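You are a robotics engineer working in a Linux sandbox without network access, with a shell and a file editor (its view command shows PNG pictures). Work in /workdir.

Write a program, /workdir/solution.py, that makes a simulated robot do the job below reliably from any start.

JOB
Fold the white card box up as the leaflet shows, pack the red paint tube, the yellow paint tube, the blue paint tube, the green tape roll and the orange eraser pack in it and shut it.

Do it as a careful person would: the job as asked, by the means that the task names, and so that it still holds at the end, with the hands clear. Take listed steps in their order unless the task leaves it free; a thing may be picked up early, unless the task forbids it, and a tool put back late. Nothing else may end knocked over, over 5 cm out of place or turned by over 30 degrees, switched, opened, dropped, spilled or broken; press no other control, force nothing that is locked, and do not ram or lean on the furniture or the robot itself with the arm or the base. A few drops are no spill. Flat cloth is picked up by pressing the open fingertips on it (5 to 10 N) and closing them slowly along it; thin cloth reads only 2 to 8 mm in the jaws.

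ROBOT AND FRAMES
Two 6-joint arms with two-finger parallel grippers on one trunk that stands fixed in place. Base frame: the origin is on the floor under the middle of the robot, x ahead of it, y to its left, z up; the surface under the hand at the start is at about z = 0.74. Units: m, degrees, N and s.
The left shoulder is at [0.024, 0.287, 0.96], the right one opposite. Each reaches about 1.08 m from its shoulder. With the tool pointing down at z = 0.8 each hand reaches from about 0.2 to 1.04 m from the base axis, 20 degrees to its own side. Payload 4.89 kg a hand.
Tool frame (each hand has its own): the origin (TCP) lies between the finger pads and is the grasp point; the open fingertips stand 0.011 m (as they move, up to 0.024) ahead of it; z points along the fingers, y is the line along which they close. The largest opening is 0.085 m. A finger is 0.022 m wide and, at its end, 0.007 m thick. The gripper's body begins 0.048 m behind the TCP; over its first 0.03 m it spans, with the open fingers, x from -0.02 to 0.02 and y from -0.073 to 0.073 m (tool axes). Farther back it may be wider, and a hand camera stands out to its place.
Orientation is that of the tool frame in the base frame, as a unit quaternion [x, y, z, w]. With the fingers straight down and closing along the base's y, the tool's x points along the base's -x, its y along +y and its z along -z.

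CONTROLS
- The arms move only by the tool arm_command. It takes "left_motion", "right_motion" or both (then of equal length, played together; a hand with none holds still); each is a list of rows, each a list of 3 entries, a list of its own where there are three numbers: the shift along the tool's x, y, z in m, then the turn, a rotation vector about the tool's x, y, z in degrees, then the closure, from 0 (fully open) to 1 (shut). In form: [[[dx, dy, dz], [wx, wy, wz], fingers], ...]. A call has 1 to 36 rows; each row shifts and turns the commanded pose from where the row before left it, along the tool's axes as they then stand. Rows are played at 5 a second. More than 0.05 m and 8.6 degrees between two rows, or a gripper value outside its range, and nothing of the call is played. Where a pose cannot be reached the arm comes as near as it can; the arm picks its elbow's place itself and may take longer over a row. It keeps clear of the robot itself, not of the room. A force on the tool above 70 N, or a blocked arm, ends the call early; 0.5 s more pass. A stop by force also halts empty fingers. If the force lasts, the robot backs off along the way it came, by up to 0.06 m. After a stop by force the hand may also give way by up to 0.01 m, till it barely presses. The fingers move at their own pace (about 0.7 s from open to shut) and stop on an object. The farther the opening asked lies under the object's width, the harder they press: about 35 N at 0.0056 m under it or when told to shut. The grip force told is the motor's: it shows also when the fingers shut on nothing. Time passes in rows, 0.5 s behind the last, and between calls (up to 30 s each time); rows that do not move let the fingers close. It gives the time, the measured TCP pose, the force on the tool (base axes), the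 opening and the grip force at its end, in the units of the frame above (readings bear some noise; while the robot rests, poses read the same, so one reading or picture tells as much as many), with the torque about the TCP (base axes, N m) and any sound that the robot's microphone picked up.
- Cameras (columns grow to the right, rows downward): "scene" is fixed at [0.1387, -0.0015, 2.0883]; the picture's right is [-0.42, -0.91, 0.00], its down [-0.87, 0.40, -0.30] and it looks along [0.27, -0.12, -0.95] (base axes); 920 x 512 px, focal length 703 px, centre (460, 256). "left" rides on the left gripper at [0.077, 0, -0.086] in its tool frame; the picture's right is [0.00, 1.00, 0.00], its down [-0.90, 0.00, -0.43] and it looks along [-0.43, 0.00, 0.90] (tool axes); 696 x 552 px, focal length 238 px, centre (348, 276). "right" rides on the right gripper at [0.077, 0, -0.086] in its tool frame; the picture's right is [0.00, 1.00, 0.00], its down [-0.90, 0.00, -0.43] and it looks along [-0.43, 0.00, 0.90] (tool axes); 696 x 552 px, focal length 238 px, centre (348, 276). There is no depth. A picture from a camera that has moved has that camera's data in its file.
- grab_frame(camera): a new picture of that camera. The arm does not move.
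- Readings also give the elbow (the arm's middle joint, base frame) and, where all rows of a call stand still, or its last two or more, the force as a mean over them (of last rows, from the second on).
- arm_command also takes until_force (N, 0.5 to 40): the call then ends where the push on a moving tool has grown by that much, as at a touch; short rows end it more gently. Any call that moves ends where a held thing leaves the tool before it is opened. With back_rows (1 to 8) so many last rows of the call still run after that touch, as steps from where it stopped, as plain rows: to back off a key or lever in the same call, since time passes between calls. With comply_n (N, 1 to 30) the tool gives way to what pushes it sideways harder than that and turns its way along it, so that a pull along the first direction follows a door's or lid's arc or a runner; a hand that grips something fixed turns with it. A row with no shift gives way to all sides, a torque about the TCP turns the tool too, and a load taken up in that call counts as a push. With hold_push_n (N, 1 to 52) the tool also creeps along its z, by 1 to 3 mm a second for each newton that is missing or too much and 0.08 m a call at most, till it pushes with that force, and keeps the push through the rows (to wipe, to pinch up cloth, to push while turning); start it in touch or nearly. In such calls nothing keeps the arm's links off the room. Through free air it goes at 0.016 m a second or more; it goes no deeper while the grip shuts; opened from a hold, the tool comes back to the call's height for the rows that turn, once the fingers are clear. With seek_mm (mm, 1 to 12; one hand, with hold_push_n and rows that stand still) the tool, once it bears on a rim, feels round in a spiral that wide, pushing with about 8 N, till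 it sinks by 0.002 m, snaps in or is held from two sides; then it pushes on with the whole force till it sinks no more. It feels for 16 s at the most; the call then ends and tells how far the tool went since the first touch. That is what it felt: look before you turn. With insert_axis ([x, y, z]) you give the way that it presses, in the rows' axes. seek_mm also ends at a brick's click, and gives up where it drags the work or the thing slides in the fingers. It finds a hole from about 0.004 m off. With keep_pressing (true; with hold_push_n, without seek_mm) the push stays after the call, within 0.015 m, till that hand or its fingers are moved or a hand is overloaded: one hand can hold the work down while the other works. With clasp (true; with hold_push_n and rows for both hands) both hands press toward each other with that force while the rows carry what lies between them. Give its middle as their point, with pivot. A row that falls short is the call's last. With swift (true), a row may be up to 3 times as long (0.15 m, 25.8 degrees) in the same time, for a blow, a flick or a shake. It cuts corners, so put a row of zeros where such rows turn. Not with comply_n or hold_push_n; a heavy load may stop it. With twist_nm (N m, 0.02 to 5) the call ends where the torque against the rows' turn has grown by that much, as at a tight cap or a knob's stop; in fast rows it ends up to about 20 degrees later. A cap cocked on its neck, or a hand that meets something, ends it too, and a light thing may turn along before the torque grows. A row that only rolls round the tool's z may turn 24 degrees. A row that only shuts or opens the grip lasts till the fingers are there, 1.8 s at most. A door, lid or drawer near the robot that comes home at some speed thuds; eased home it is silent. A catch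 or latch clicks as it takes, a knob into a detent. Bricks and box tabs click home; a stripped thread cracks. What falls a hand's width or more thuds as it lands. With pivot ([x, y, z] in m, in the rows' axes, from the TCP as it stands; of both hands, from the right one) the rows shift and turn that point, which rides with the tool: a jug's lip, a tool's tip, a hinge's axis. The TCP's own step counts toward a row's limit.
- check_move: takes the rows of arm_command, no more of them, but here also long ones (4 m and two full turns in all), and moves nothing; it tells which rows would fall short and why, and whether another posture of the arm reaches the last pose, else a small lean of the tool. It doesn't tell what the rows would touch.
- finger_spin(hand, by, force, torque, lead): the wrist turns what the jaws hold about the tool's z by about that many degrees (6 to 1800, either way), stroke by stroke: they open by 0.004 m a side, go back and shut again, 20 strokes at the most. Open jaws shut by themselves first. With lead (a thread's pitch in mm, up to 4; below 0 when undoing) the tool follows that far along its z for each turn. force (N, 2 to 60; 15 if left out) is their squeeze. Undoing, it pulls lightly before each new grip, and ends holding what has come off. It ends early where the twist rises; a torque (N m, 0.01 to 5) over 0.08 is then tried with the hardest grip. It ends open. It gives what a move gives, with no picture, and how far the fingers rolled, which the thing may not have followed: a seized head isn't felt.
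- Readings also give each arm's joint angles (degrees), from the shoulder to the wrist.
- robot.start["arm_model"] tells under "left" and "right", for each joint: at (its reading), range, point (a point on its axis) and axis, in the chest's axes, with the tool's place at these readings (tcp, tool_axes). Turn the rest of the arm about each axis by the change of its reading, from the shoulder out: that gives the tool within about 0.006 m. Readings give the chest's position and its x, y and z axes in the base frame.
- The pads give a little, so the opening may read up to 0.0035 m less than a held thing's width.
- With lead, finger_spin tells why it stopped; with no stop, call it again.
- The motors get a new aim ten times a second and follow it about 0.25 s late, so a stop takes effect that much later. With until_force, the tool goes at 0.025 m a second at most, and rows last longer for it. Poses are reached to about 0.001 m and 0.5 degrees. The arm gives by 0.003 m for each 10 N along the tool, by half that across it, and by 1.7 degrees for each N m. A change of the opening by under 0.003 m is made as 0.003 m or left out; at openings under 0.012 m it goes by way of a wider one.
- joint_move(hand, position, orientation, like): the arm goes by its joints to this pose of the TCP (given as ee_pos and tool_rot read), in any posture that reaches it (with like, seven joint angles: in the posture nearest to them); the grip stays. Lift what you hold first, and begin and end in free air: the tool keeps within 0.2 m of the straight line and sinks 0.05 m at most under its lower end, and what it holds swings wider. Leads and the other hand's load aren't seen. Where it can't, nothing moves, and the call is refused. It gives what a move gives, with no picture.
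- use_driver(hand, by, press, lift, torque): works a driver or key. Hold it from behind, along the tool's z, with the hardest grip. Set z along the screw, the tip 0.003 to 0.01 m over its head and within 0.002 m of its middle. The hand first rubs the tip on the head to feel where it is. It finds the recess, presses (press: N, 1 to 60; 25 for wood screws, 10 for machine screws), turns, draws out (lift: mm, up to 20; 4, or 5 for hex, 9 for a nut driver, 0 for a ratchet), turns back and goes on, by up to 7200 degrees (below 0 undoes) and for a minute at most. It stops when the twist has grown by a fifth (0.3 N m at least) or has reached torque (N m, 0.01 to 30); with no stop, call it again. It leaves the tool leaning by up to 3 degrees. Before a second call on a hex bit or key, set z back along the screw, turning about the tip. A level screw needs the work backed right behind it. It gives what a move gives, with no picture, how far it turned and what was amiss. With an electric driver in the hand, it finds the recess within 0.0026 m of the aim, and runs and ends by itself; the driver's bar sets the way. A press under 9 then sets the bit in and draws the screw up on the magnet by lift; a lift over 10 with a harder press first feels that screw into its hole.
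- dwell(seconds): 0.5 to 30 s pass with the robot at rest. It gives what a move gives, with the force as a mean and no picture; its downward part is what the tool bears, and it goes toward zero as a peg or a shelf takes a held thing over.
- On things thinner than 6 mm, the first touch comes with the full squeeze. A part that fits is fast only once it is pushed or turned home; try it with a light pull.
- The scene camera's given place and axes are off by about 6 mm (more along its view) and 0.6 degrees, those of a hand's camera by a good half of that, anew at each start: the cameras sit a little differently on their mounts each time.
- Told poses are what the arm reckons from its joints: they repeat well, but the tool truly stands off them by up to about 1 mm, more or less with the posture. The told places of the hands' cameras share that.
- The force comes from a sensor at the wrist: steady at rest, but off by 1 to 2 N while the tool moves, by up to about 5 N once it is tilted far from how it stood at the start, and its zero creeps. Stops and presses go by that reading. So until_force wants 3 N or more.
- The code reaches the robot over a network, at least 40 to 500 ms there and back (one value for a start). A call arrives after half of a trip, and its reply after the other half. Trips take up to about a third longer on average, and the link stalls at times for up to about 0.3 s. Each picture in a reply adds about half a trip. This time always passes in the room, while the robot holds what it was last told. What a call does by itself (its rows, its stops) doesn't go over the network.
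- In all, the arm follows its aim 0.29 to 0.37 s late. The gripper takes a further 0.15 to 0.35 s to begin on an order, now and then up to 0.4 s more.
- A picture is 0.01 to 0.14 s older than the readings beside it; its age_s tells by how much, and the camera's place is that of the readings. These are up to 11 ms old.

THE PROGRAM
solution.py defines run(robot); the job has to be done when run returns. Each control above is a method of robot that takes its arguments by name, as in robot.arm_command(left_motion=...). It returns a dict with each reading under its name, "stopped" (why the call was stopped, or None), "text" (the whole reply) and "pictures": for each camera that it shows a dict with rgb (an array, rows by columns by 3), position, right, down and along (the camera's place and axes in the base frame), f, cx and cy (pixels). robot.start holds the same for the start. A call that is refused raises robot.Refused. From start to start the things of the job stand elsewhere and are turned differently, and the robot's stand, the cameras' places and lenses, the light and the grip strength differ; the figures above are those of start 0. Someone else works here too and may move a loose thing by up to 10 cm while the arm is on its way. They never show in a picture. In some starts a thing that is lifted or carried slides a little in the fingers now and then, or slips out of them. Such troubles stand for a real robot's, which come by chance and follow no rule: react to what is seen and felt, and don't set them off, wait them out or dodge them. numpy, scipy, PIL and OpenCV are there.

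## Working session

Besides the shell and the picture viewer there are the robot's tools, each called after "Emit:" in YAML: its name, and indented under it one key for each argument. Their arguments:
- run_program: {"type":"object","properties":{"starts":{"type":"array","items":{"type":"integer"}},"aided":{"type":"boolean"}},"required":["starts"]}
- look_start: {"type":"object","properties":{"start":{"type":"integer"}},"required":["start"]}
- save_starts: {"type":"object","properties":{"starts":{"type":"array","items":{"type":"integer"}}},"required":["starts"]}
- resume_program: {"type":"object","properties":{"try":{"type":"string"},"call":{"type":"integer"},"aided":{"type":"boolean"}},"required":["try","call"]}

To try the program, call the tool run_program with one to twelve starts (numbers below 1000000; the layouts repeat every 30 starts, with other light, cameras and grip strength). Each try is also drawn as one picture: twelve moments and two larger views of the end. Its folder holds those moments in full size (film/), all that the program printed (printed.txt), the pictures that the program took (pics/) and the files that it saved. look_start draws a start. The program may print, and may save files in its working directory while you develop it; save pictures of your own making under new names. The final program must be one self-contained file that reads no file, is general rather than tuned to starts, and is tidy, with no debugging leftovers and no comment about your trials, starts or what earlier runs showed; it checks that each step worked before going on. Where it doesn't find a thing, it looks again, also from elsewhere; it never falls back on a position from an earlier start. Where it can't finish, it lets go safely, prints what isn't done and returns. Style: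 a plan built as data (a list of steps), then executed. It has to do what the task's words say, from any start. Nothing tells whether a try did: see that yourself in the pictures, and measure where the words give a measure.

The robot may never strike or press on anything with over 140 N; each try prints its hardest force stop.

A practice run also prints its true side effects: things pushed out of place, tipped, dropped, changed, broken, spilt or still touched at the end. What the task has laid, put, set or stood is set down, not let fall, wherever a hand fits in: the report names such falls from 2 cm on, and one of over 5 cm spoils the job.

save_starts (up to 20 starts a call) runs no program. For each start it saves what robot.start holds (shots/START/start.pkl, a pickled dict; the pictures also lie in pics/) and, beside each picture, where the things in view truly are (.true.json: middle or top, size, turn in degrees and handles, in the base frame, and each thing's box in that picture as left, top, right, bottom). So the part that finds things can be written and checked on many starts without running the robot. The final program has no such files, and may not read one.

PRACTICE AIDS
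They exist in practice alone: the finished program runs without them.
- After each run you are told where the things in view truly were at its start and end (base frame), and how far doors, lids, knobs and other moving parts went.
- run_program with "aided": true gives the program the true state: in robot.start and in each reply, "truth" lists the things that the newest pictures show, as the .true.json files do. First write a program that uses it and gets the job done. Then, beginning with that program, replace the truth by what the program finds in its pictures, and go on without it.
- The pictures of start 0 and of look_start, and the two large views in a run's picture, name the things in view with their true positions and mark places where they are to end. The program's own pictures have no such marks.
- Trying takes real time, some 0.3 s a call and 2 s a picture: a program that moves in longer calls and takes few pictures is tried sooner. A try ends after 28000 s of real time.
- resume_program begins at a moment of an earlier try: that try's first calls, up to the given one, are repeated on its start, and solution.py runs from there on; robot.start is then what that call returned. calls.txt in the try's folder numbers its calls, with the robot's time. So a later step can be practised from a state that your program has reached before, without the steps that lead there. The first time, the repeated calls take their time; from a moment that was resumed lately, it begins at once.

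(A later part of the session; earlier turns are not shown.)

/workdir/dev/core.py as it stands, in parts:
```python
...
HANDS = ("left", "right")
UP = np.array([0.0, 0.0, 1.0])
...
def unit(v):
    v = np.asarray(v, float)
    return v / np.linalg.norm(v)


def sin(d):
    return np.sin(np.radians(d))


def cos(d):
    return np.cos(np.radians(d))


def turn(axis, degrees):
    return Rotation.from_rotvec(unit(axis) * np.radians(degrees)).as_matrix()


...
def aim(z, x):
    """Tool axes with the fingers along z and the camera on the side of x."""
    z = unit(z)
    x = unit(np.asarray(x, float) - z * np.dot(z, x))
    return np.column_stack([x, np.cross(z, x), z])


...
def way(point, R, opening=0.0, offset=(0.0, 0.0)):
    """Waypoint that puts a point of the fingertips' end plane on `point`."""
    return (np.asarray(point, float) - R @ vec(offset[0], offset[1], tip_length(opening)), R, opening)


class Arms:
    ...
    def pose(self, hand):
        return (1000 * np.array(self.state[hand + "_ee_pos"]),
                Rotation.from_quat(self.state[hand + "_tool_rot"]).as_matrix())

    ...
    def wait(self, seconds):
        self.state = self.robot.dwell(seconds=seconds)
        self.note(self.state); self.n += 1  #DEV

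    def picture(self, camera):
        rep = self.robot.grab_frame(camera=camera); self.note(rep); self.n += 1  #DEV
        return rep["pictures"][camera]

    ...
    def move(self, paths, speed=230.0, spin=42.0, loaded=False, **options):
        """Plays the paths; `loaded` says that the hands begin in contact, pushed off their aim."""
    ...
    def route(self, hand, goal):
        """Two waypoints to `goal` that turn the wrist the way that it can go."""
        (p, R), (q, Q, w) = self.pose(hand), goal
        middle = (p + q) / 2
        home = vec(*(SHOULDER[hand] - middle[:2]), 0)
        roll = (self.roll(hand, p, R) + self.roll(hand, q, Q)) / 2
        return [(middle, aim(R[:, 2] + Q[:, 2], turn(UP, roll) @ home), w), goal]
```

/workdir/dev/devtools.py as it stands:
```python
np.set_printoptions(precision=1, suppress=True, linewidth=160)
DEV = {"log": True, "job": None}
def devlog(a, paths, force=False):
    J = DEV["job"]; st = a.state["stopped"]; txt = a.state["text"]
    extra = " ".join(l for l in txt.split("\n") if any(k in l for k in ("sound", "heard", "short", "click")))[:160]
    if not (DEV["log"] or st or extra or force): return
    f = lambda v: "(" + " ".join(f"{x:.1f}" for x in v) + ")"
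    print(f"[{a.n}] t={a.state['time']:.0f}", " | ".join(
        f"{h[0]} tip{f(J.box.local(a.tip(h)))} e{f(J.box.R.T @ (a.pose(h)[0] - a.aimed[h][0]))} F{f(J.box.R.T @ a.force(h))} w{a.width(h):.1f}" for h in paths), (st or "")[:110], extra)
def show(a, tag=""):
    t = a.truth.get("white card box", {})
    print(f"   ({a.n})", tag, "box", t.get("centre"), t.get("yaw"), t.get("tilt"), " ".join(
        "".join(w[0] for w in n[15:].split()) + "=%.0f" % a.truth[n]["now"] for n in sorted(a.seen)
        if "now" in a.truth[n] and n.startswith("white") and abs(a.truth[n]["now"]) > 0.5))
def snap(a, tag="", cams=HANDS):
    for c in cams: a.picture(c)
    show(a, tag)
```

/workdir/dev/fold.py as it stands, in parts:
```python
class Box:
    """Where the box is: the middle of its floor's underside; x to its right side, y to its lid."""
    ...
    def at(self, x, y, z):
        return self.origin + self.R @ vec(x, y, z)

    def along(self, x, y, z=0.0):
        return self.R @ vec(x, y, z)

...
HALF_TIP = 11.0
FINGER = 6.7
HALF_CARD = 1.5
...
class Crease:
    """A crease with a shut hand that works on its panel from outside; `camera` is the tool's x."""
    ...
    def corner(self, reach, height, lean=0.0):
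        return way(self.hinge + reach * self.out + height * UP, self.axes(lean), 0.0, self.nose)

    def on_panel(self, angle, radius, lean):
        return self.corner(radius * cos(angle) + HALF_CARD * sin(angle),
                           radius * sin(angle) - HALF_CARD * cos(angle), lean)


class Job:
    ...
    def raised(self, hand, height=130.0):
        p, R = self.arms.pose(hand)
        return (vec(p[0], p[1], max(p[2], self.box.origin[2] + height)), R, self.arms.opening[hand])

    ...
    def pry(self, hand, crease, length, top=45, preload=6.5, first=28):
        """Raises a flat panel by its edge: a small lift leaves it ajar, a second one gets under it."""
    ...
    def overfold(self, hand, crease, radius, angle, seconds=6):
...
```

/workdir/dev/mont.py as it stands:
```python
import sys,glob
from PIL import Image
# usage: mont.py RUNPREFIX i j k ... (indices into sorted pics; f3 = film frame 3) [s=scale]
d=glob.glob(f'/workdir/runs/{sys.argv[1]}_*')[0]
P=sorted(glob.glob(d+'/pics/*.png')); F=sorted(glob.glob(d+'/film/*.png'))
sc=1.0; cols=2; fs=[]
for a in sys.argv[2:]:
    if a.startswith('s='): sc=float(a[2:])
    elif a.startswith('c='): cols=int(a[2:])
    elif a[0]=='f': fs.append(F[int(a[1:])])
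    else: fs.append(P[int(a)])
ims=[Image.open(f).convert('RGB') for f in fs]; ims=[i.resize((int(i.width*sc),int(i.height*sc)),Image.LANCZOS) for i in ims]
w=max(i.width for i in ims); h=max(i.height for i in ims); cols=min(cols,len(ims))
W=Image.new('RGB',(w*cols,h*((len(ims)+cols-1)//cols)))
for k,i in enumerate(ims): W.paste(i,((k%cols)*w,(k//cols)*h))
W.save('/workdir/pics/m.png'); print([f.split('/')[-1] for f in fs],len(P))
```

Emit:
resume_program:
  try: "022_start8"
  call: 143
  aided: true

```text
start 8: the program ran to its end; ended at 337 s after 32 calls; force stops 0; side effects: kit box front is still touched; kit box inner is still touched; picture: runs/027_start8/film.png
truly, at the start (base frame, m): white card box middle [0.532, -0.016, 0.741], turned -93.0 degrees; red paint tube middle [0.536, 0.268, 0.75], turned 150.0 degrees; white card box inside top [0.533, -0.016, 0.743], turned -93.0 degrees; yellow paint tube middle [0.399, 0.303, 0.75], turned -117.0 degrees; blue paint tube middle [0.766, 0.25, 0.75], turned 175.0 degrees; green tape roll middle [0.626, -0.249, 0.749], turned -163.0 degrees; orange eraser pack middle [0.704, -0.205, 0.749], turned 163.0 degrees; brass post bar middle [0.642, 0.412, 0.778], turned -90.0 degrees; leather washer middle [0.585, 0.412, 0.758], turned 90.0 degrees; white card box right lid wing middle [0.707, -0.134, 0.741], turned to 0.0 degrees (shut 90.0, open 0.0); white card box right back ear middle [0.617, -0.14, 0.741], turned to 0.0 degrees (shut 90.0, open 0.0); leather washer middle [0.535, 0.412, 0.758], turned 90.0 degrees; fittings board middle [0.545, 0.412, 0.749], turned -90.0 degrees; white card box left back ear middle [0.629, 0.098, 0.741], turned to 0.0 degrees (shut 90.0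, open 0.0); brass thumb nut middle [0.485, 0.412, 0.754], turned 90.0 degrees; white card box left side middle [0.538, 0.103, 0.741], turned to 0.0 degrees (shut 90.0, open 0.0)
truly, at the end (base frame, m): white card box middle [0.439, 0.022, 0.742], turned -91.0 degrees; red paint tube middle [0.536, 0.268, 0.75], turned 150.0 degrees; white card box inside top [0.441, 0.022, 0.744], turned -91.0 degrees; yellow paint tube middle [0.399, 0.303, 0.75], turned -117.0 degrees; blue paint tube middle [0.766, 0.25, 0.75], turned 175.0 degrees; green tape roll middle [0.626, -0.249, 0.749], turned -163.0 degrees; orange eraser pack middle [0.704, -0.205, 0.749], turned 163.0 degrees; white card box wall top middle [0.373, 0.022, 0.788], turned to 85.0 degrees (shut 90.0, open 0.0); white card box inner wall middle [0.376, 0.022, 0.766], turned to 95.6 degrees (shut 90.0, open 0.0); white card box front wall middle [0.37, 0.022, 0.765], turned to 89.6 degrees (shut 90.0, open 0.0); white card box left side middle [0.44, 0.118, 0.765], turned to 90.5 degrees (shut 90.0, open 0.0); white card box left back ear middle [0.504, 0.092, 0.764], turned to 94.2 degrees (shut 90.0, open 0.0); white card box right back ear middle [0.502, -0.05, 0.764], turned to 95.3 degrees (shut 90.0, open 0.0); white card box lid flap middle [0.654, 0.02, 0.816], turned to 101.8 degrees (shut 90.0, open 0.0); white card box right lid wing middle [0.603, -0.07, 0.788], turned to 96.1 degrees (shut 90.0, open 0.0); white card box lid middle [0.61, 0.02, 0.772], turned to 28.7 degrees (shut 90.0, open 0.0)
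truly, parts that move: white card box right lid wing turns from 90 (shut) to 0 (open) degrees: 0 at the start, 0 to 96.2 on the way, 96.1 at the end; white card box right back ear turns from 90 (shut) to 0 (open) degrees: 0 at the start, 0 to 95.3 on the way, 95.3 at the end; white card box left back ear turns from 90 (shut) to 0 (open) degrees: 0 at the start, 0 to 94.2 on the way, 94.2 at the end; white card box left side turns from 90 (shut) to 0 (open) degrees: 0 at the start, 0 to 90.5 on the way, 90.5 at the end; white card box lid turns from 90 (shut) to 0 (open) degrees: 0 at the start, 0 to 69.2 on the way, 28.7 at the end; white card box left lid wing turns from 90 (shut) to 0 (open) degrees: 96.5 at the start, 96.4 to 96.5 on the way, 96.4 at the end; white card box back wall turns from 90 (shut) to 0 (open) degrees: -0 at the start, -0.1 to 7.1 on the way, 7.1 at the end; white card box lid flap turns from 90 (shut) to 0 (open) degrees: 0 at the start, 0 to 172 on the way, 101.8 at the end
0.1 0.1 2.4) F(1.6 0.6 4.8) w0.0  
[10] t=304 r tip(30.1 223.7 6.4) e(0.1 0.1 2.4) F(1.8 0.9 4.8) w0.0  
   (10) over box [0.44, 0.021, 0.742] -91.0 0 iw=94 lbe=94 llw=96 ls=90 lf=172 rbe=95 rlw=96 rs=91
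   (11) rest box [0.44, 0.021, 0.742] -91.0 0 iw=94 lbe=94 llw=96 ls=90 lf=102 rbe=95 rlw=96 rs=91
   (16) pinched box [0.439, 0.022, 0.742] -90.0 0 fw=90 iw=96 lbe=94 ls=90 lf=102 rlw=96 rs=91 wt=85
[18] t=315 r tip(19.2 261.4 6.5) e(-0.8 -0.1 0.0) F(0.3 0.2 -0.1) w0.0  
[19] t=317 r tip(20.8 251.3 -0.1) e(0.8 0.3 0.4) F(0.7 2.5 -0.6) w0.0  
[20] t=318 r tip(20.6 250.1 -0.1) e(0.6 2.0 0.4) F(1.9 6.2 0.1) w0.0  
hinge [20.  64.5  1.5]
[21] t=322 r tip(21.0 245.4 35.6) e(1.0 1.8 0.6) F(1.4 4.9 -0.2) w0.0  
   (21) first box [0.437, 0.022, 0.742] -91.0 0 fw=90 iw=96 lbe=94 llw=96 ls=90 l=7 lf=102 rlw=96 rs=91 wt=85
[21] t=322 r tip(21.0 245.4 35.6) e(1.0 1.8 0.6) F(1.4 4.9 -0.2) w0.0  
[22] t=325 r tip(20.1 254.5 2.7) e(0.1 -0.5 0.2) F(0.5 0.1 0.1) w0.0  
   (22) ajar box [0.439, 0.022, 0.742] -90.0 0 fw=90 iw=96 lbe=94 llw=96 ls=90 lf=102 rlw=96 wt=85
[23] t=328 r tip(20.4 242.3 43.0) e(0.4 1.9 1.7) F(2.3 5.3 0.1) w0.0  
   (23) second box [0.437, 0.022, 0.742] -91.0 0 fw=90 iw=96 lbe=94 llw=96 ls=90 l=9 lf=102 rlw=96 rs=91 wt=85
[23] t=328 r tip(20.4 242.3 43.0) e(0.4 1.9 1.7) F(2.3 5.3 0.1) w0.0  
[24] t=330 r tip(20.8 228.7 69.3) e(0.8 3.5 3.2) F(0.9 8.4 2.6) w0.0  
   (24) 25 box [0.436, 0.022, 0.742] -91.0 0 fw=90 iw=96 lbe=94 llw=96 ls=90 l=20 lf=102 rlw=96 rs=91 wt=85
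[25] t=331 r tip(20.9 208.9 90.7) e(0.8 2.1 2.5) F(1.5 5.8 2.9) w0.0  
   (25) 35 box [0.436, 0.022, 0.742] -91.0 0 fw=90 iw=96 lbe=94 llw=96 ls=90 l=43 lf=102 rlw=96 rs=91 wt=85
[26] t=332 r tip(20.4 187.3 108.2) e(0.3 1.8 2.0) F(0.2 3.3 1.9) w0.0  
   (26) 45 box [0.437, 0.022, 0.742] -91.0 0 bw=3 fw=90 iw=96 lbe=94 llw=96 ls=90 l=56 lf=102 rlw=96 wt=85
[27] t=334 r tip(20.1 151.9 127.5) e(0.0 0.8 0.6) F(0.4 2.0 0.6) w0.0  
   (27) 60 box [0.438, 0.021, 0.742] -91.0 0 bw=7 fw=90 iw=96 lbe=94 llw=96 ls=90 l=69 lf=102 rlw=96 wt=85
[28] t=335 r tip(20.1 115.2 142.2) e(0.0 0.1 -0.1) F(0.3 0.3 0.0) w0.0  
   (28) 75 box [0.439, 0.022, 0.742] -91.0 0 fw=90 iw=96 lbe=94 llw=96 ls=90 l=29 lf=102 rbe=95 rlw=96 wt=85
[29] t=337 r tip(20.3 76.9 148.6) e(0.2 0.6 0.8) F(0.3 0.7 -0.4) w0.0  
   (29) 90 box [0.439, 0.022, 0.742] -91.0 0 fw=90 iw=96 lbe=94 ls=90 l=29 lf=102 rbe=95 rlw=96 rs=91 wt=85
   (32) up box [0.439, 0.022, 0.742] -91.0 0 fw=90 iw=96 lbe=94 ls=90 l=29 lf=102 rbe=95 rlw=96 wt=85
```

```bash
cd /workdir; head -12 runs/027_start8/printed.txt | cut -c1-140
cat > dev/e5.py <<'EOF'
def run(robot):
    J=Job(robot); arms=a=J.arms
    box=J.box=Box([439,22,740.],-90.3)
    a.opening={'left':4.0,'right':0.0}; hand='right'
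    DEV['log']=False
    def flap(theta,w,d=0):
        T=turn(box.along(1,0),theta); up=box.along(0,cos(101),sin(101))
        R=T@aim(-up,box.along(1,0))
        return way(box.at(25,69,1.5)+T@(box.along(0,173)+(14+d)*up),R,w)
    a.move({hand:a.route(hand,flap(0,25,70))})
    a.move({hand:[flap(0,25)]+[flap(0,0)]*5})
    snap(a,'pinch flap'); DEV['log']=True
    for t0 in (0,25,50):
        a.move({hand:[flap(t,0) for t in np.linspace(t0,t0+25,6)[1:]]},speed=100,loaded=True); show(a,t0+25)
    a.move({hand:[flap(t,0) for t in np.linspace(75,40,8)[1:]]},speed=100,loaded=True)
    a.move({hand:[flap(40,25)]*4+[flap(40,25,60)]},loaded=True); snap(a,'let go')
    cr = Crease(box.at(20,69, HALF_CARD), box.along(0,1), box.along(1,0))
    a.move({hand:[cr.corner(150,200),cr.corner(185,150,20),cr.corner(170,70,30)]})
    for an,r in ((32,165),(45,160),(60,155),(75,152),(90,150)):
        a.move({hand:[cr.on_panel(an,r,30)]},speed=80,loaded=True); show(a,an)
    snap(a,'up',('left','right','scene'))
    cr = Crease(box.at(20,69, 46.3), box.along(0,1), box.along(1,0))
    for an in (100,115,130):
        a.move({hand:[cr.on_panel(an,105,np.clip(165-an,0,30))]},speed=80,loaded=True); show(a,an)
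    snap(a,'over')
EOF
cd dev; cat core.py devtools.py fold.py e5.py > ../solution.py
```

```text
[1] t=278 l tip(-25.9 161.2 9.0) e(-0.2 -0.1 4.9) F(-0.6 -7.6 32.4) w0.0  
hinge [ 30.  242.6   1.5]
   (6) first box [0.44, 0.021, 0.742] -91.0 0 iw=94 lbe=94 llw=96 ls=90 lf=26 rbe=95 rlw=96 rs=91
[6] t=287 r tip(30.9 285.3 14.4) e(0.9 4.6 2.3) F(0.5 13.1 0.3) w0.0  
   (7) ajar box [0.44, 0.021, 0.742] -91.0 0 iw=94 lbe=94 llw=96 ls=90 lf=8 rbe=95 rlw=96 rs=91
   (8) second box [0.44, 0.021, 0.742] -91.0 0 iw=94 lbe=94 llw=96 ls=90 lf=44 rbe=95 rlw=96 rs=91
[8] t=294 r tip(30.5 277.5 19.1) e(0.6 0.8 -0.2) F(-0.2 3.8 -3.9) w0.0  
   (9) reached box [0.44, 0.021, 0.742] -91.0 0 iw=94 lbe=94 llw=96 ls=90 lf=172 rbe=95 rlw=96 rs=91
[9] t=297 r tip(30.1 223.7 6.4) e(0.1 0.1 2.4) F(1.6 0.6 4.8) w0.0  
[10] t=304 r tip(30.1 223.7 6.4) e(0.1 0.1 2.4) F(1.8 0.9 4.8) w0.0  
   (10) over box [0.44, 0.021, 0.742] -91.0 0 iw=94 lbe=94 llw=96 ls=90 lf=172 rbe=95 rlw=96 rs=91
   (11) rest box [0.44, 0.021, 0.742] -91.0 0 iw=94 lbe=94 llw=96 ls=90 lf=102 rbe=95 rlw=96 rs=91
```

Emit:
resume_program:
  try: "027_start8"
  call: 157
  aided: true

```text
start 8: the program ran to its end; ended at 345 s after 25 calls; force stops 0; side effects: kit box front is still touched; kit box inner is still touched; picture: runs/028_start8/film.png
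truly, at the start (base frame, m): white card box middle [0.532, -0.016, 0.741], turned -93.0 degrees; red paint tube middle [0.536, 0.268, 0.75], turned 150.0 degrees; white card box inside top [0.533, -0.016, 0.743], turned -93.0 degrees; yellow paint tube middle [0.399, 0.303, 0.75], turned -117.0 degrees; blue paint tube middle [0.766, 0.25, 0.75], turned 175.0 degrees; green tape roll middle [0.626, -0.249, 0.749], turned -163.0 degrees; orange eraser pack middle [0.704, -0.205, 0.749], turned 163.0 degrees; brass post bar middle [0.642, 0.412, 0.778], turned -90.0 degrees; leather washer middle [0.585, 0.412, 0.758], turned 90.0 degrees; white card box right lid wing middle [0.707, -0.134, 0.741], turned to 0.0 degrees (shut 90.0, open 0.0); white card box right back ear middle [0.617, -0.14, 0.741], turned to 0.0 degrees (shut 90.0, open 0.0); leather washer middle [0.535, 0.412, 0.758], turned 90.0 degrees; fittings board middle [0.545, 0.412, 0.749], turned -90.0 degrees; white card box left back ear middle [0.629, 0.098, 0.741], turned to 0.0 degrees (shut 90.0, open 0.0); brass thumb nut middle [0.485, 0.412, 0.754], turned 90.0 degrees; white card box left side middle [0.538, 0.103, 0.741], turned to 0.0 degrees (shut 90.0, open 0.0)
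truly, at the end (base frame, m): white card box middle [0.44, 0.023, 0.742], turned -90.0 degrees; red paint tube middle [0.536, 0.268, 0.75], turned 150.0 degrees; white card box inside top [0.442, 0.023, 0.743], turned -90.0 degrees; yellow paint tube middle [0.399, 0.303, 0.75], turned -117.0 degrees; blue paint tube middle [0.766, 0.25, 0.75], turned 175.0 degrees; green tape roll middle [0.626, -0.249, 0.749], turned -163.0 degrees; orange eraser pack middle [0.704, -0.205, 0.749], turned 163.0 degrees; white card box wall top middle [0.374, 0.024, 0.787], turned to 85.0 degrees (shut 90.0, open 0.0); white card box inner wall middle [0.377, 0.024, 0.765], turned to 95.5 degrees (shut 90.0, open 0.0); white card box front wall middle [0.371, 0.024, 0.765], turned to 89.5 degrees (shut 90.0, open 0.0); white card box left side middle [0.441, 0.12, 0.765], turned to 90.5 degrees (shut 90.0, open 0.0); white card box left back ear middle [0.504, 0.094, 0.764], turned to 94.2 degrees (shut 90.0, open 0.0); white card box right back ear middle [0.503, -0.047, 0.763], turned to 95.3 degrees (shut 90.0, open 0.0); white card box right side middle [0.439, -0.072, 0.764], turned to 91.7 degrees (shut 90.0, open 0.0); white card box back wall middle [0.53, 0.023, 0.751], turned to 24.6 degrees (shut 90.0, open 0.0); white card box right lid wing middle [0.603, -0.068, 0.803], turned to 96.1 degrees (shut 90.0, open 0.0)
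truly, parts that move: white card box right lid wing turns from 90 (shut) to 0 (open) degrees: 0 at the start, 0 to 96.2 on the way, 96.1 at the end; white card box right back ear turns from 90 (shut) to 0 (open) degrees: 0 at the start, 0 to 95.3 on the way, 95.3 at the end; white card box left back ear turns from 90 (shut) to 0 (open) degrees: 0 at the start, 0 to 94.2 on the way, 94.2 at the end; white card box left side turns from 90 (shut) to 0 (open) degrees: 0 at the start, 0 to 90.5 on the way, 90.5 at the end; white card box lid turns from 90 (shut) to 0 (open) degrees: 0 at the start, -0.2 to 12.9 on the way, 0.4 at the end; white card box left lid wing turns from 90 (shut) to 0 (open) degrees: 96.5 at the start, 96.4 to 96.5 on the way, 96.4 at the end; white card box back wall turns from 90 (shut) to 0 (open) degrees: -0 at the start, -0.1 to 63.2 on the way, 24.6 at the end; white card box lid flap turns from 90 (shut) to 0 (open) degrees: 0 at the start, 0 to 172 on the way, 102.2 at the end
5.2 218.0 86.9) e(0.2 0.3 0.9) F(1.2 0.9 -1.1) w2.8  
   (5) 25 box [0.439, 0.022, 0.744] -90.0 1 bw=14 fw=90 iw=96 lbe=94 llw=96 ls=90 l=12 lf=99 rlw=96 wt=85
[6] t=324 r tip(25.6 168.0 142.1) e(0.6 -0.0 1.3) F(1.7 0.4 -0.4) w2.8  
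   (6) 50 box [0.439, 0.022, 0.743] -91.0 1 bw=39 fw=90 iw=96 lbe=94 llw=96 ls=90 l=13 lf=98 rlw=96 wt=85
[7] t=326 r tip(24.6 107.8 171.9) e(-0.4 8.0 3.4) F(-8.0 -0.2 0.0) w3.2 stopped in row 5 (right hand): the arm was blocked; the commanded pose is now the measured one 
   (7) 75 box [0.441, 0.026, 0.744] -91.0 2 bw=63 fw=90 iw=96 lbe=94 llw=96 ls=90 l=10 lf=98 rlw=96 wt=85
[8] t=328 r tip(25.5 190.7 121.7) e(0.5 -0.1 0.3) F(1.2 -0.5 0.0) w2.8  
[9] t=331 r tip(25.4 144.1 159.5) e(0.4 0.1 0.2) F(1.5 -0.4 -0.6) w24.8  
   (11) let go box [0.44, 0.023, 0.742] -90.0 0 fw=90 iw=96 lbe=94 ls=90 lf=100 rbe=95 rlw=96 wt=85
[12] t=334 r tip(20.3 245.0 67.9) e(0.4 0.2 -0.2) F(0.4 0.4 0.3) w0.0  
[13] t=335 r tip(20.9 216.5 84.5) e(0.9 1.0 0.2) F(-0.0 2.8 1.2) w0.0  
   (13) 32 box [0.439, 0.023, 0.742] -90.0 0 fw=90 iw=96 lbe=94 llw=96 ls=90 lf=120 rlw=96 wt=85
[14] t=337 r tip(20.1 188.8 109.6) e(0.1 -0.2 -0.6) F(0.1 0.4 0.0) w0.0  
   (14) 45 box [0.44, 0.023, 0.742] -90.0 0 fw=90 iw=96 lbe=94 llw=96 ls=90 lf=103 rlw=96 wt=85
[15] t=338 r tip(20.0 153.7 131.0) e(0.0 0.1 -0.6) F(-0.0 0.3 0.4) w0.0  
   (15) 60 box [0.44, 0.023, 0.742] -90.0 0 fw=90 iw=96 lbe=94 llw=96 ls=90 lf=102 rlw=96 wt=85
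[16] t=339 r tip(20.0 116.0 144.1) e(0.0 0.4 -0.5) F(-0.1 0.4 0.3) w0.0  
   (16) 75 box [0.44, 0.023, 0.742] -90.0 0 fw=90 iw=96 lbe=94 llw=96 ls=90 lf=102 rlw=96 wt=85
[17] t=341 r tip(19.7 77.1 148.2) e(-0.3 0.8 0.1) F(0.3 0.8 0.2) w0.0  
   (17) 90 box [0.44, 0.023, 0.742] -90.0 0 fw=90 iw=96 lbe=94 ls=90 lf=102 rbe=95 rlw=96 wt=85
   (20) up box [0.44, 0.023, 0.742] -90.0 0 bw=25 fw=90 iw=96 lbe=94 ls=90 lf=102 rbe=95 rlw=96 wt=85
[21] t=342 r tip(20.3 58.9 146.7) e(0.3 0.9 0.1) F(0.1 0.5 -0.2) w0.0  
   (21) 100 box [0.44, 0.023, 0.742] -90.0 0 bw=25 fw=90 iw=96 lbe=94 ls=90 lf=102 rbe=95 rlw=96 wt=85
[22] t=343 r tip(20.0 32.2 138.5) e(-0.0 0.4 -0.2) F(0.3 0.2 0.4) w0.0  
   (22) 115 box [0.44, 0.023, 0.742] -90.0 0 bw=25 fw=90 iw=96 lbe=94 ls=90 rbe=95 rlw=96 rs=92 wt=85
[23] t=344 r tip(20.1 9.3 124.5) e(0.1 0.8 0.2) F(-0.2 0.7 0.2) w0.0  
   (23) 130 box [0.44, 0.023, 0.742] -90.0 0 bw=25 fw=90 iw=96 lbe=94 ls=90 rbe=95 rlw=96 rs=92 wt=85
   (25) over box [0.44, 0.023, 0.742] -90.0 0 bw=25 fw=90 iw=96 lbe=94 ls=90 rbe=95 rs=92 wt=85
```

```bash
cd /workdir; ls runs/028_start8/film; python3 dev/mont.py 028 f3 f4 f5 f6 s=0.7 c=2
```

```text
00_275s.png
01_275s.png
02_294s.png
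03_294s.png
04_311s.png
05_311s.png
06_328s.png
07_328s.png
08_341s.png
09_341s.png
10_345s.png
11_345s.png
['03_294s.png', '04_311s.png', '05_311s.png', '06_328s.png'] 9
```

View /workdir/pics/m.png

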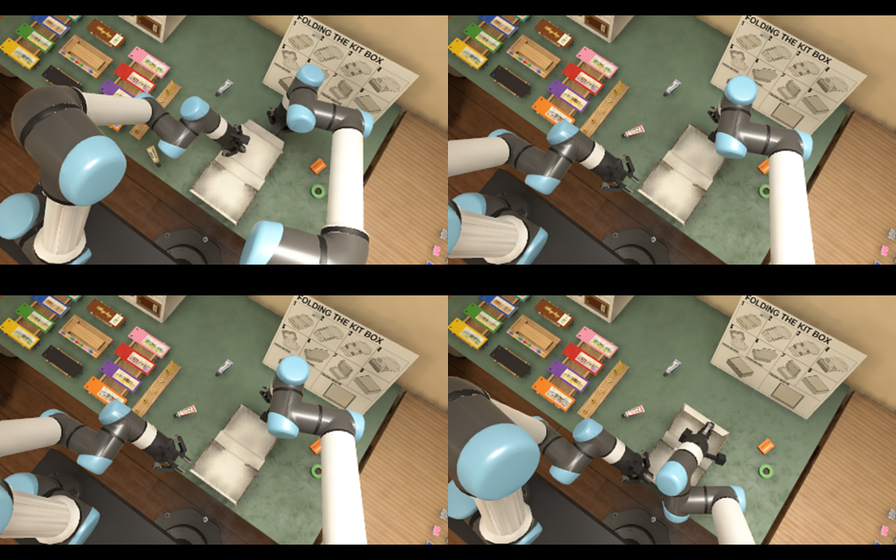

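```bash
cd /workdir
cat > dev/e5.py <<'EOF'
def run(robot):
    J=Job(robot); arms=a=J.arms
    box=J.box=Box([439,22,740.],-90.3)
    a.opening={'left':4.0,'right':0.0}; hand='right'
    DEV['log']=False
    def flap(theta,w,d=0):
        T=turn(box.along(1,0),theta); up=box.along(0,cos(101),sin(101))
        R=T@aim(-up,box.along(1,0))
        return way(box.at(25,69,1.5)+T@(box.along(0,173)+(14+d)*up),R,w)
    a.move({hand:a.route(hand,flap(0,25,70))})
    a.move({hand:[flap(0,25)]+[flap(0,0)]*5})
    snap(a,'pinch flap')
    a.move({hand:[flap(t,0) for t in np.linspace(0,55,12)[1:]]},speed=100,loaded=True); a.wait(2); show(a,55)
    a.move({hand:[flap(t,0) for t in np.linspace(55,18,8)[1:]]},speed=100,loaded=True)
    a.move({hand:[flap(18,25)]*4+[flap(18,25,50)]},loaded=True); snap(a,'let go')
    cr = Crease(box.at(20,69, HALF_CARD), box.along(0,1), box.along(1,0))
    def carry(t,lean=35,gap=0):
        e=max(t,90-lean)
        return cr.corner(174*cos(t)-18*cos(e)+gap,174*sin(t)-18*sin(e),lean)
    DEV['log']=True
    a.move({hand:[cr.corner(185,130,0),carry(15,35,30),carry(15,35,8)]})
    for an in (20,30,45,60,75,90):
        a.move({hand:[carry(an,np.interp(an,(45,90),(35,20)))]},speed=80,loaded=True); show(a,an)
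    snap(a,'up',('left','right','scene'))
    cr = Crease(box.at(20,69, 46.3), box.along(0,1), box.along(1,0))
    for an in (100,115,130):
        a.move({hand:[cr.on_panel(an,108,np.clip(165-an,0,20))]},speed=80,loaded=True); show(a,an)
    snap(a,'over')
EOF
cd dev; cat core.py devtools.py fold.py e5.py > ../solution.py
```

```text
(no output)
```

Emit:
resume_program:
  try: "027_start8"
  call: 157
  aided: true

```text
start 8: the program ran to its end; ended at 346 s after 25 calls; force stops 0; side effects: kit box front is still touched; kit box inner is still touched; kit box lid is still touched; picture: runs/029_start8/film.png
truly, at the start (base frame, m): white card box middle [0.532, -0.016, 0.741], turned -93.0 degrees; red paint tube middle [0.536, 0.268, 0.75], turned 150.0 degrees; white card box inside top [0.533, -0.016, 0.743], turned -93.0 degrees; yellow paint tube middle [0.399, 0.303, 0.75], turned -117.0 degrees; blue paint tube middle [0.766, 0.25, 0.75], turned 175.0 degrees; green tape roll middle [0.626, -0.249, 0.749], turned -163.0 degrees; orange eraser pack middle [0.704, -0.205, 0.749], turned 163.0 degrees; brass post bar middle [0.642, 0.412, 0.778], turned -90.0 degrees; leather washer middle [0.585, 0.412, 0.758], turned 90.0 degrees; white card box right lid wing middle [0.707, -0.134, 0.741], turned to 0.0 degrees (shut 90.0, open 0.0); white card box right back ear middle [0.617, -0.14, 0.741], turned to 0.0 degrees (shut 90.0, open 0.0); leather washer middle [0.535, 0.412, 0.758], turned 90.0 degrees; fittings board middle [0.545, 0.412, 0.749], turned -90.0 degrees; white card box left back ear middle [0.629, 0.098, 0.741], turned to 0.0 degrees (shut 90.0, open 0.0); brass thumb nut middle [0.485, 0.412, 0.754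], turned 90.0 degrees; white card box left side middle [0.538, 0.103, 0.741], turned to 0.0 degrees (shut 90.0, open 0.0)
truly, at the end (base frame, m): white card box middle [0.439, 0.022, 0.742], turned -91.0 degrees; red paint tube middle [0.536, 0.268, 0.75], turned 150.0 degrees; white card box inside top [0.44, 0.022, 0.743], turned -91.0 degrees; blue paint tube middle [0.766, 0.25, 0.75], turned 175.0 degrees; orange eraser pack middle [0.704, -0.205, 0.749], turned 163.0 degrees; white card box lid flap middle [0.416, 0.022, 0.873], turned to 101.2 degrees (shut 90.0, open 0.0); white card box lid middle [0.467, 0.021, 0.837], turned to 37.8 degrees (shut 90.0, open 0.0); white card box wall top middle [0.373, 0.022, 0.787], turned to 85.0 degrees (shut 90.0, open 0.0); white card box inner wall middle [0.376, 0.022, 0.765], turned to 95.6 degrees (shut 90.0, open 0.0); white card box front wall middle [0.369, 0.022, 0.764], turned to 89.8 degrees (shut 90.0, open 0.0); white card box left side middle [0.44, 0.118, 0.764], turned to 90.5 degrees (shut 90.0, open 0.0); white card box right lid wing middle [0.451, -0.069, 0.829], turned to 96.1 degrees (shut 90.0, open 0.0); white card box left lid wing middle [0.453, 0.111, 0.829], turned to 96.4 degrees (shut 90.0, open 0.0); white card box right front ear middle [0.372, -0.045, 0.764], turned to 89.6 degrees (shut 90.0, open 0.0); white card box back wall middle [0.507, 0.021, 0.764], turned to 90.7 degrees (shut 90.0, open 0.0); white card box right back ear middle [0.501, -0.05, 0.764], turned to 95.3 degrees (shut 90.0, open 0.0)
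truly, parts that move: white card box right lid wing turns from 90 (shut) to 0 (open) degrees: 0 at the start, 0 to 96.1 on the way, 96.1 at the end; white card box right back ear turns from 90 (shut) to 0 (open) degrees: 0 at the start, 0 to 95.3 on the way, 95.3 at the end; white card box left back ear turns from 90 (shut) to 0 (open) degrees: 0 at the start, 0 to 94.2 on the way, 94.2 at the end; white card box left side turns from 90 (shut) to 0 (open) degrees: 0 at the start, 0 to 90.5 on the way, 90.5 at the end; white card box wall top turns from 90 (shut) to 0 (open) degrees: 85 at the start, 85 to 85.1 on the way, 85 at the end; white card box inner wall turns from 90 (shut) to 0 (open) degrees: 95.5 at the start, 95.5 to 95.6 on the way, 95.6 at the end; white card box front wall turns from 90 (shut) to 0 (open) degrees: 89.5 at the start, 89.5 to 90.5 on the way, 89.8 at the end; white card box lid flap turns from 90 (shut) to 0 (open) degrees: 101.9 at the start, 98.3 to 101.9 on the way, 101.2 at the end
   (4) pinch flap box [0.439, 0.022, 0.742] -90.0 0 fw=90 iw=96 lbe=94 llw=96 ls=90 lf=101 rlw=96 wt=85
   (6) 55 box [0.439, 0.022, 0.743] -90.0 1 bw=44 fw=90 iw=96 lbe=94 llw=96 ls=90 l=13 lf=98 rlw=96 wt=85
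   (10) let go box [0.439, 0.022, 0.742] -90.0 0 bw=18 fw=90 iw=96 lbe=94 llw=96 ls=90 lf=101 rlw=96 wt=85
[11] t=334 r tip(20.1 240.3 28.1) e(0.2 0.1 0.1) F(0.1 0.7 0.1) w0.0  
[12] t=335 r tip(20.1 228.3 42.2) e(0.2 0.7 -0.3) F(-0.1 1.4 -0.4) w0.0  
   (12) 20 box [0.439, 0.022, 0.742] -90.0 0 bw=22 fw=90 iw=96 lbe=94 llw=96 ls=90 l=1 lf=101 rlw=96 wt=85
[13] t=336 r tip(20.0 215.5 69.4) e(0.1 0.6 -0.5) F(-0.3 0.9 -0.6) w0.0  
   (13) 30 box [0.439, 0.022, 0.742] -90.0 0 bw=30 fw=90 iw=96 lbe=94 llw=96 ls=90 l=4 lf=101 rlw=96 wt=85
[14] t=338 r tip(20.1 187.9 105.7) e(0.1 0.6 -0.2) F(0.4 1.0 -0.8) w0.0  
   (14) 45 box [0.439, 0.022, 0.744] -90.0 1 bw=40 fw=90 iw=96 lbe=94 llw=96 ls=90 l=8 lf=101 rlw=96 wt=85
[15] t=339 r tip(19.9 153.0 132.6) e(-0.1 0.2 -0.6) F(-0.1 0.7 -1.6) w0.0  
   (15) 60 box [0.439, 0.022, 0.744] -91.0 1 bw=53 fw=90 iw=96 lbe=94 llw=96 ls=90 l=10 lf=101 rlw=96 wt=85
[16] t=340 r tip(19.8 116.2 149.0) e(-0.1 0.8 -0.4) F(-0.4 1.3 -1.1) w0.0  
   (16) 75 box [0.439, 0.022, 0.744] -91.0 1 bw=68 fw=90 iw=96 lbe=94 llw=96 ls=90 l=10 lf=101 rlw=96 wt=85
[17] t=342 r tip(19.8 75.9 154.8) e(-0.1 0.5 -0.4) F(0.2 1.4 -0.9) w0.0  
   (17) 90 box [0.439, 0.022, 0.743] -91.0 1 bw=83 fw=90 iw=96 lbe=94 llw=96 ls=90 l=10 lf=101 rlw=96 wt=85
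   (20) up box [0.439, 0.022, 0.743] -91.0 1 bw=83 fw=90 iw=96 lbe=94 llw=96 ls=90 l=10 lf=101 rfe=90 rlw=96 wt=85
[21] t=343 r tip(19.6 59.2 151.0) e(-0.4 1.1 0.4) F(0.8 1.2 0.6) w0.0  
   (21) 100 box [0.439, 0.022, 0.742] -91.0 0 bw=90 fw=90 iw=96 lbe=94 llw=96 ls=90 l=10 lf=101 rfe=90 rlw=96 wt=85
[22] t=344 r tip(19.5 32.2 142.1) e(-0.4 1.1 -0.4) F(0.7 1.9 0.9) w0.0  
   (22) 115 box [0.439, 0.022, 0.742] -91.0 0 bw=91 fw=90 iw=96 lbe=94 llw=96 ls=90 l=23 lf=101 rfe=90 rlw=96 wt=85
[23] t=345 r tip(19.4 8.2 127.8) e(-0.5 1.1 0.1) F(-0.1 1.5 1.2) w0.0  
   (23) 130 box [0.439, 0.022, 0.742] -91.0 0 bw=91 fw=90 iw=96 lbe=94 llw=96 ls=90 l=38 lf=101 rfe=90 rlw=96 wt=85
   (25) over box [0.439, 0.022, 0.742] -91.0 0 bw=91 fw=90 iw=96 llw=96 ls=90 l=38 lf=101 rfe=90 rlw=96 rs=91 wt=85
```

```bash
cd /workdir
cp dev/e5.py dev/e5_lid.py
cat > dev/e5.py <<'EOF'
def run(robot):
    J=Job(robot); arms=a=J.arms
    box=J.box=Box([439,22,740.],-90.5)
    a.opening={'left':4.0,'right':0.0}; hand='right'
    p,R=a.pose('left')
    a.move({'left':[(p,R,22)]*4+[(p-110*R[:,2],R,22)]}); snap(a,'free',('left',))
    cr = Crease(box.at(20,69, 46.3), box.along(0,1), box.along(1,0))
    for an in (140,150,158,164,170,175,180,182,184):
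        a.move({hand:[cr.on_panel(an,108,np.clip(165-an,0,20))]},speed=50,loaded=True); show(a,an)
    snap(a,'shut',('left',))
    for an in (180,176,170,160,140):
        a.move({hand:[cr.on_panel(an,108,0)]},speed=30,loaded=True); show(a,an)
    a.wait(3)
    snap(a,'end',('left','right','scene'))
EOF
cd dev; cat core.py devtools.py fold.py e5.py > ../solution.py
```

```text
(no output)
```

Emit:
resume_program:
  try: "029_start8"
  call: 180
  aided: true

```text
start 8: the program ran to its end; ended at 368 s after 21 calls; force stops 0; side effects: kit box lid is still touched; picture: runs/030_start8/film.png
truly, at the start (base frame, m): white card box middle [0.532, -0.016, 0.741], turned -93.0 degrees; red paint tube middle [0.536, 0.268, 0.75], turned 150.0 degrees; white card box inside top [0.533, -0.016, 0.743], turned -93.0 degrees; yellow paint tube middle [0.399, 0.303, 0.75], turned -117.0 degrees; blue paint tube middle [0.766, 0.25, 0.75], turned 175.0 degrees; green tape roll middle [0.626, -0.249, 0.749], turned -163.0 degrees; orange eraser pack middle [0.704, -0.205, 0.749], turned 163.0 degrees; brass post bar middle [0.642, 0.412, 0.778], turned -90.0 degrees; leather washer middle [0.585, 0.412, 0.758], turned 90.0 degrees; white card box right lid wing middle [0.707, -0.134, 0.741], turned to 0.0 degrees (shut 90.0, open 0.0); white card box right back ear middle [0.617, -0.14, 0.741], turned to 0.0 degrees (shut 90.0, open 0.0); leather washer middle [0.535, 0.412, 0.758], turned 90.0 degrees; fittings board middle [0.545, 0.412, 0.749], turned -90.0 degrees; white card box left back ear middle [0.629, 0.098, 0.741], turned to 0.0 degrees (shut 90.0, open 0.0); brass thumb nut middle [0.485, 0.412, 0.754], turned 90.0 degrees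; white card box left side middle [0.538, 0.103, 0.741], turned to 0.0 degrees (shut 90.0, open 0.0)
truly, at the end (base frame, m): white card box middle [0.421, 0.02, 0.741], turned -92.0 degrees; red paint tube middle [0.536, 0.268, 0.75], turned 150.0 degrees; blue paint tube middle [0.766, 0.25, 0.75], turned 175.0 degrees; green tape roll middle [0.626, -0.249, 0.749], turned -163.0 degrees; orange eraser pack middle [0.704, -0.205, 0.749], turned 163.0 degrees; white card box lid flap middle [0.399, 0.02, 0.859], turned to 101.2 degrees (shut 90.0, open 0.0); white card box lid middle [0.455, 0.019, 0.83], turned to 60.2 degrees (shut 90.0, open 0.0); white card box left lid wing middle [0.444, 0.109, 0.82], turned to 96.4 degrees (shut 90.0, open 0.0); white card box right lid wing middle [0.439, -0.071, 0.82], turned to 96.1 degrees (shut 90.0, open 0.0); white card box left side middle [0.424, 0.116, 0.764], turned to 90.5 degrees (shut 90.0, open 0.0); white card box wall top middle [0.355, 0.022, 0.787], turned to 84.4 degrees (shut 90.0, open 0.0); white card box back wall middle [0.496, 0.018, 0.763], turned to 75.8 degrees (shut 90.0, open 0.0); white card box inner wall middle [0.359, 0.022, 0.765], turned to 94.6 degrees (shut 90.0, open 0.0); white card box right back ear middle [0.484, -0.053, 0.764], turned to 90.6 degrees (shut 90.0, open 0.0); white card box right side middle [0.418, -0.076, 0.764], turned to 90.6 degrees (shut 90.0, open 0.0); white card box front wall middle [0.352, 0.022, 0.764], turned to 89.4 degrees (shut 90.0, open 0.0)
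truly, parts that move: white card box right lid wing turns from 90 (shut) to 0 (open) degrees: 0 at the start, 0 to 96.1 on the way, 96.1 at the end; white card box right back ear turns from 90 (shut) to 0 (open) degrees: 0 at the start, 0 to 95.2 on the way, 90.6 at the end; white card box left back ear turns from 90 (shut) to 0 (open) degrees: 0 at the start, 0 to 94.2 on the way, 94.2 at the end; white card box left side turns from 90 (shut) to 0 (open) degrees: 0 at the start, 0 to 90.5 on the way, 90.5 at the end; white card box wall top turns from 90 (shut) to 0 (open) degrees: 85 at the start, 84.4 to 85.1 on the way, 84.4 at the end; white card box inner wall turns from 90 (shut) to 0 (open) degrees: 95.5 at the start, 94.6 to 95.6 on the way, 94.6 at the end; white card box front wall turns from 90 (shut) to 0 (open) degrees: 89.5 at the start, 89.4 to 90.5 on the way, 89.4 at the end; white card box lid flap turns from 90 (shut) to 0 (open) degrees: 101.9 at the start, 98.3 to 101.9 on the way, 101.2 at the end
.4 0.6 1.5) w0.0  
   (4) 150 box [0.431, 0.021, 0.741] -91.0 0 bw=91 fw=89 iw=95 llw=96 ls=90 l=56 lf=101 rlw=96 rs=91 wt=84
[5] t=351 r tip(19.4 -24.0 87.9) e(-0.6 -0.0 0.6) F(0.4 0.6 1.5) w0.0  
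   (5) 158 box [0.43, 0.021, 0.741] -91.0 0 bw=91 fw=89 iw=95 llw=96 ls=90 l=64 lf=101 rlw=96 rs=91 wt=84
[6] t=352 r tip(19.5 -27.3 78.1) e(-0.5 0.5 0.7) F(0.2 0.4 1.1) w0.0  
   (6) 164 box [0.429, 0.02, 0.741] -91.0 0 bw=91 fw=89 iw=95 llw=96 ls=90 l=71 lf=101 rlw=96 rs=91 wt=84
[7] t=354 r tip(19.9 -30.6 67.3) e(-0.1 -0.0 0.8) F(0.4 0.2 1.0) w0.0  
   (7) 170 box [0.428, 0.02, 0.741] -91.0 0 bw=91 fw=89 iw=95 llw=96 ls=90 l=77 lf=101 rlw=96 rs=91 wt=84
[8] t=354 r tip(19.7 -31.8 57.5) e(-0.3 0.1 0.3) F(0.9 0.4 1.0) w0.0  
   (8) 175 box [0.428, 0.02, 0.741] -91.0 0 bw=91 fw=89 iw=95 llw=96 l=83 lf=101 rbe=95 rlw=96 rs=91 wt=84
[9] t=355 r tip(19.7 -32.0 48.3) e(-0.3 0.5 0.5) F(0.6 -0.3 1.2) w0.0  
   (9) 180 box [0.428, 0.02, 0.741] -91.0 0 bw=91 fw=89 iw=95 llw=96 l=89 lf=101 rbe=95 rlw=96 rs=91 wt=84
[10] t=356 r tip(19.9 -32.2 44.5) e(-0.1 0.3 0.5) F(0.3 0.1 1.5) w0.0  
   (10) 182 box [0.428, 0.02, 0.741] -91.0 0 bw=91 fw=89 iw=95 ls=90 l=92 lf=101 rbe=95 rlw=96 rs=91 wt=84
[11] t=357 r tip(19.4 -32.0 42.6) e(-0.6 0.2 2.3) F(1.7 -0.6 6.5) w0.0  
   (11) 184 box [0.428, 0.02, 0.741] -91.0 0 bw=91 fw=89 iw=95 ls=90 l=93 lf=101 rbe=95 rlw=96 rs=91 wt=84
   (12) shut box [0.428, 0.02, 0.741] -91.0 0 bw=91 fw=89 iw=95 ls=90 l=93 lf=101 rbe=95 rlw=96 rs=91 wt=84
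[13] t=358 r tip(19.7 -32.2 47.8) e(-0.3 0.3 0.0) F(0.6 -0.2 0.3) w0.0  
   (13) 180 box [0.428, 0.02, 0.741] -91.0 0 bw=91 fw=89 iw=95 llw=96 l=90 lf=101 rbe=95 rlw=96 rs=91 wt=84
[14] t=360 r tip(19.6 -32.0 55.5) e(-0.4 0.1 0.2) F(0.6 0.3 0.1) w0.0  
   (14) 176 box [0.428, 0.02, 0.741] -91.0 0 bw=91 fw=89 iw=95 llw=96 l=85 lf=101 rbe=95 rlw=96 rs=91 wt=84
[15] t=361 r tip(19.7 -30.5 67.1) e(-0.2 0.1 0.6) F(0.7 0.3 -0.2) w0.0  
   (15) 170 box [0.426, 0.02, 0.741] -91.0 0 bw=88 fw=89 iw=95 llw=96 ls=90 l=80 lf=101 rlw=96 rs=91 wt=84
[16] t=362 r tip(19.8 -25.3 84.6) e(-0.2 0.1 -0.0) F(0.6 0.1 0.3) w0.0  
   (16) 160 box [0.423, 0.02, 0.741] -91.0 0 bw=85 fw=89 iw=95 llw=96 ls=90 l=72 lf=101 rlw=96 rs=91 wt=84
[17] t=364 r tip(19.7 -5.7 117.1) e(-0.3 0.5 0.2) F(0.2 -0.3 -0.4) w0.0  
   (17) 140 box [0.421, 0.02, 0.741] -92.0 0 bw=76 iw=95 llw=96 ls=90 l=60 lf=101 rbe=91 rlw=96 rs=91 wt=84
   (21) end box [0.421, 0.02, 0.741] -92.0 0 bw=76 fw=89 iw=95 llw=96 ls=90 l=60 lf=101 rbe=91 rlw=96 rs=91 wt=84
```

```bash
cd /workdir
cat > dev/e5.py <<'EOF'
def run(robot):
    J=Job(robot); arms=a=J.arms
    box=J.box=Box([441,20,740.],-90)
    a.opening={'left':0.0,'right':0.0}; hand='right'
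    DEV['log']=False; length=36.0
    p,R=a.pose('left'); a.move({'left':[(p-5*UP,R,0)]},speed=20,loaded=True)
    cr = Crease(box.at(30,242, HALF_CARD), box.along(0,1), box.along(0,-1))
    a.move({hand:a.route(hand,cr.corner(43,70))})
    a.picture('right')
    J.pry(hand,cr,36.0); J.overfold(hand,cr,30,107); show(a,'rest')
    def flap(theta,w,d=0):
        T=turn(box.along(1,0),theta); up=box.along(0,cos(62),sin(62))
        R=T@aim(-up,box.along(1,0))
        return way(box.at(25,69,1.5)+T@(box.along(0,173)+(16+d)*up),R,w)
    away=unit(box.along(-1,-0.7)); R=aim(-sin(35)*away-cos(35)*UP, box.along(0,-1))
    low=np.array([-HALF_TIP*np.sign(R[2,0]),-FINGER*np.sign(R[2,1])])
    top=lambda z: way(box.at(-50,-66.5,48.3+z),R,0,low)
    a.move({h:[J.raised(h)] for h in HANDS},loaded=True)
    a.move({'left':a.route('left',top(70))+[top(8)],'right':a.route('right',flap(0,25,70))})
    DEV['log']=True
    a.move({'left':[top(-9)]},speed=30)
    DEV['log']=False
    a.move({hand:[flap(0,25)]+[flap(0,0)]*5})
    snap(a,'pinch flap')
    a.move({hand:[flap(t,0) for t in np.linspace(0,75,16)[1:]]},speed=100,loaded=True); a.wait(2); show(a,75)
    a.move({hand:[flap(t,0) for t in np.linspace(75,30,8)[1:]]},speed=100,loaded=True)
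    a.move({hand:[flap(30,25)]*4+[flap(30,25,50)]},loaded=True); snap(a,'let go')
    cr = Crease(box.at(20,69, HALF_CARD), box.along(0,1), box.along(1,0))
    def carry(t,lean=35,gap=0):
        e=max(t,90-lean)
        return cr.corner(174*cos(t)-18*cos(e)+gap,174*sin(t)-18*sin(e),lean)
    a.move({hand:[cr.corner(185,160,20),carry(24,35,30),carry(24,35,8)]})
    a.move({hand:[carry(an,np.interp(an,(45,90),(35,20))) for an in range(30,91,10)]},speed=80,loaded=True); show(a,90)
    cr = Crease(box.at(20,69, 46.3), box.along(0,1), box.along(1,0))
    a.move({hand:[cr.on_panel(an,108,np.interp(an,(90,135),(20,0))) for an in (100,112,124,135)]},speed=80,loaded=True)
    snap(a,'over',('left','right'))
EOF
cd dev; cat core.py devtools.py fold.py e5.py > ../solution.py
```

```text
(no output)
```

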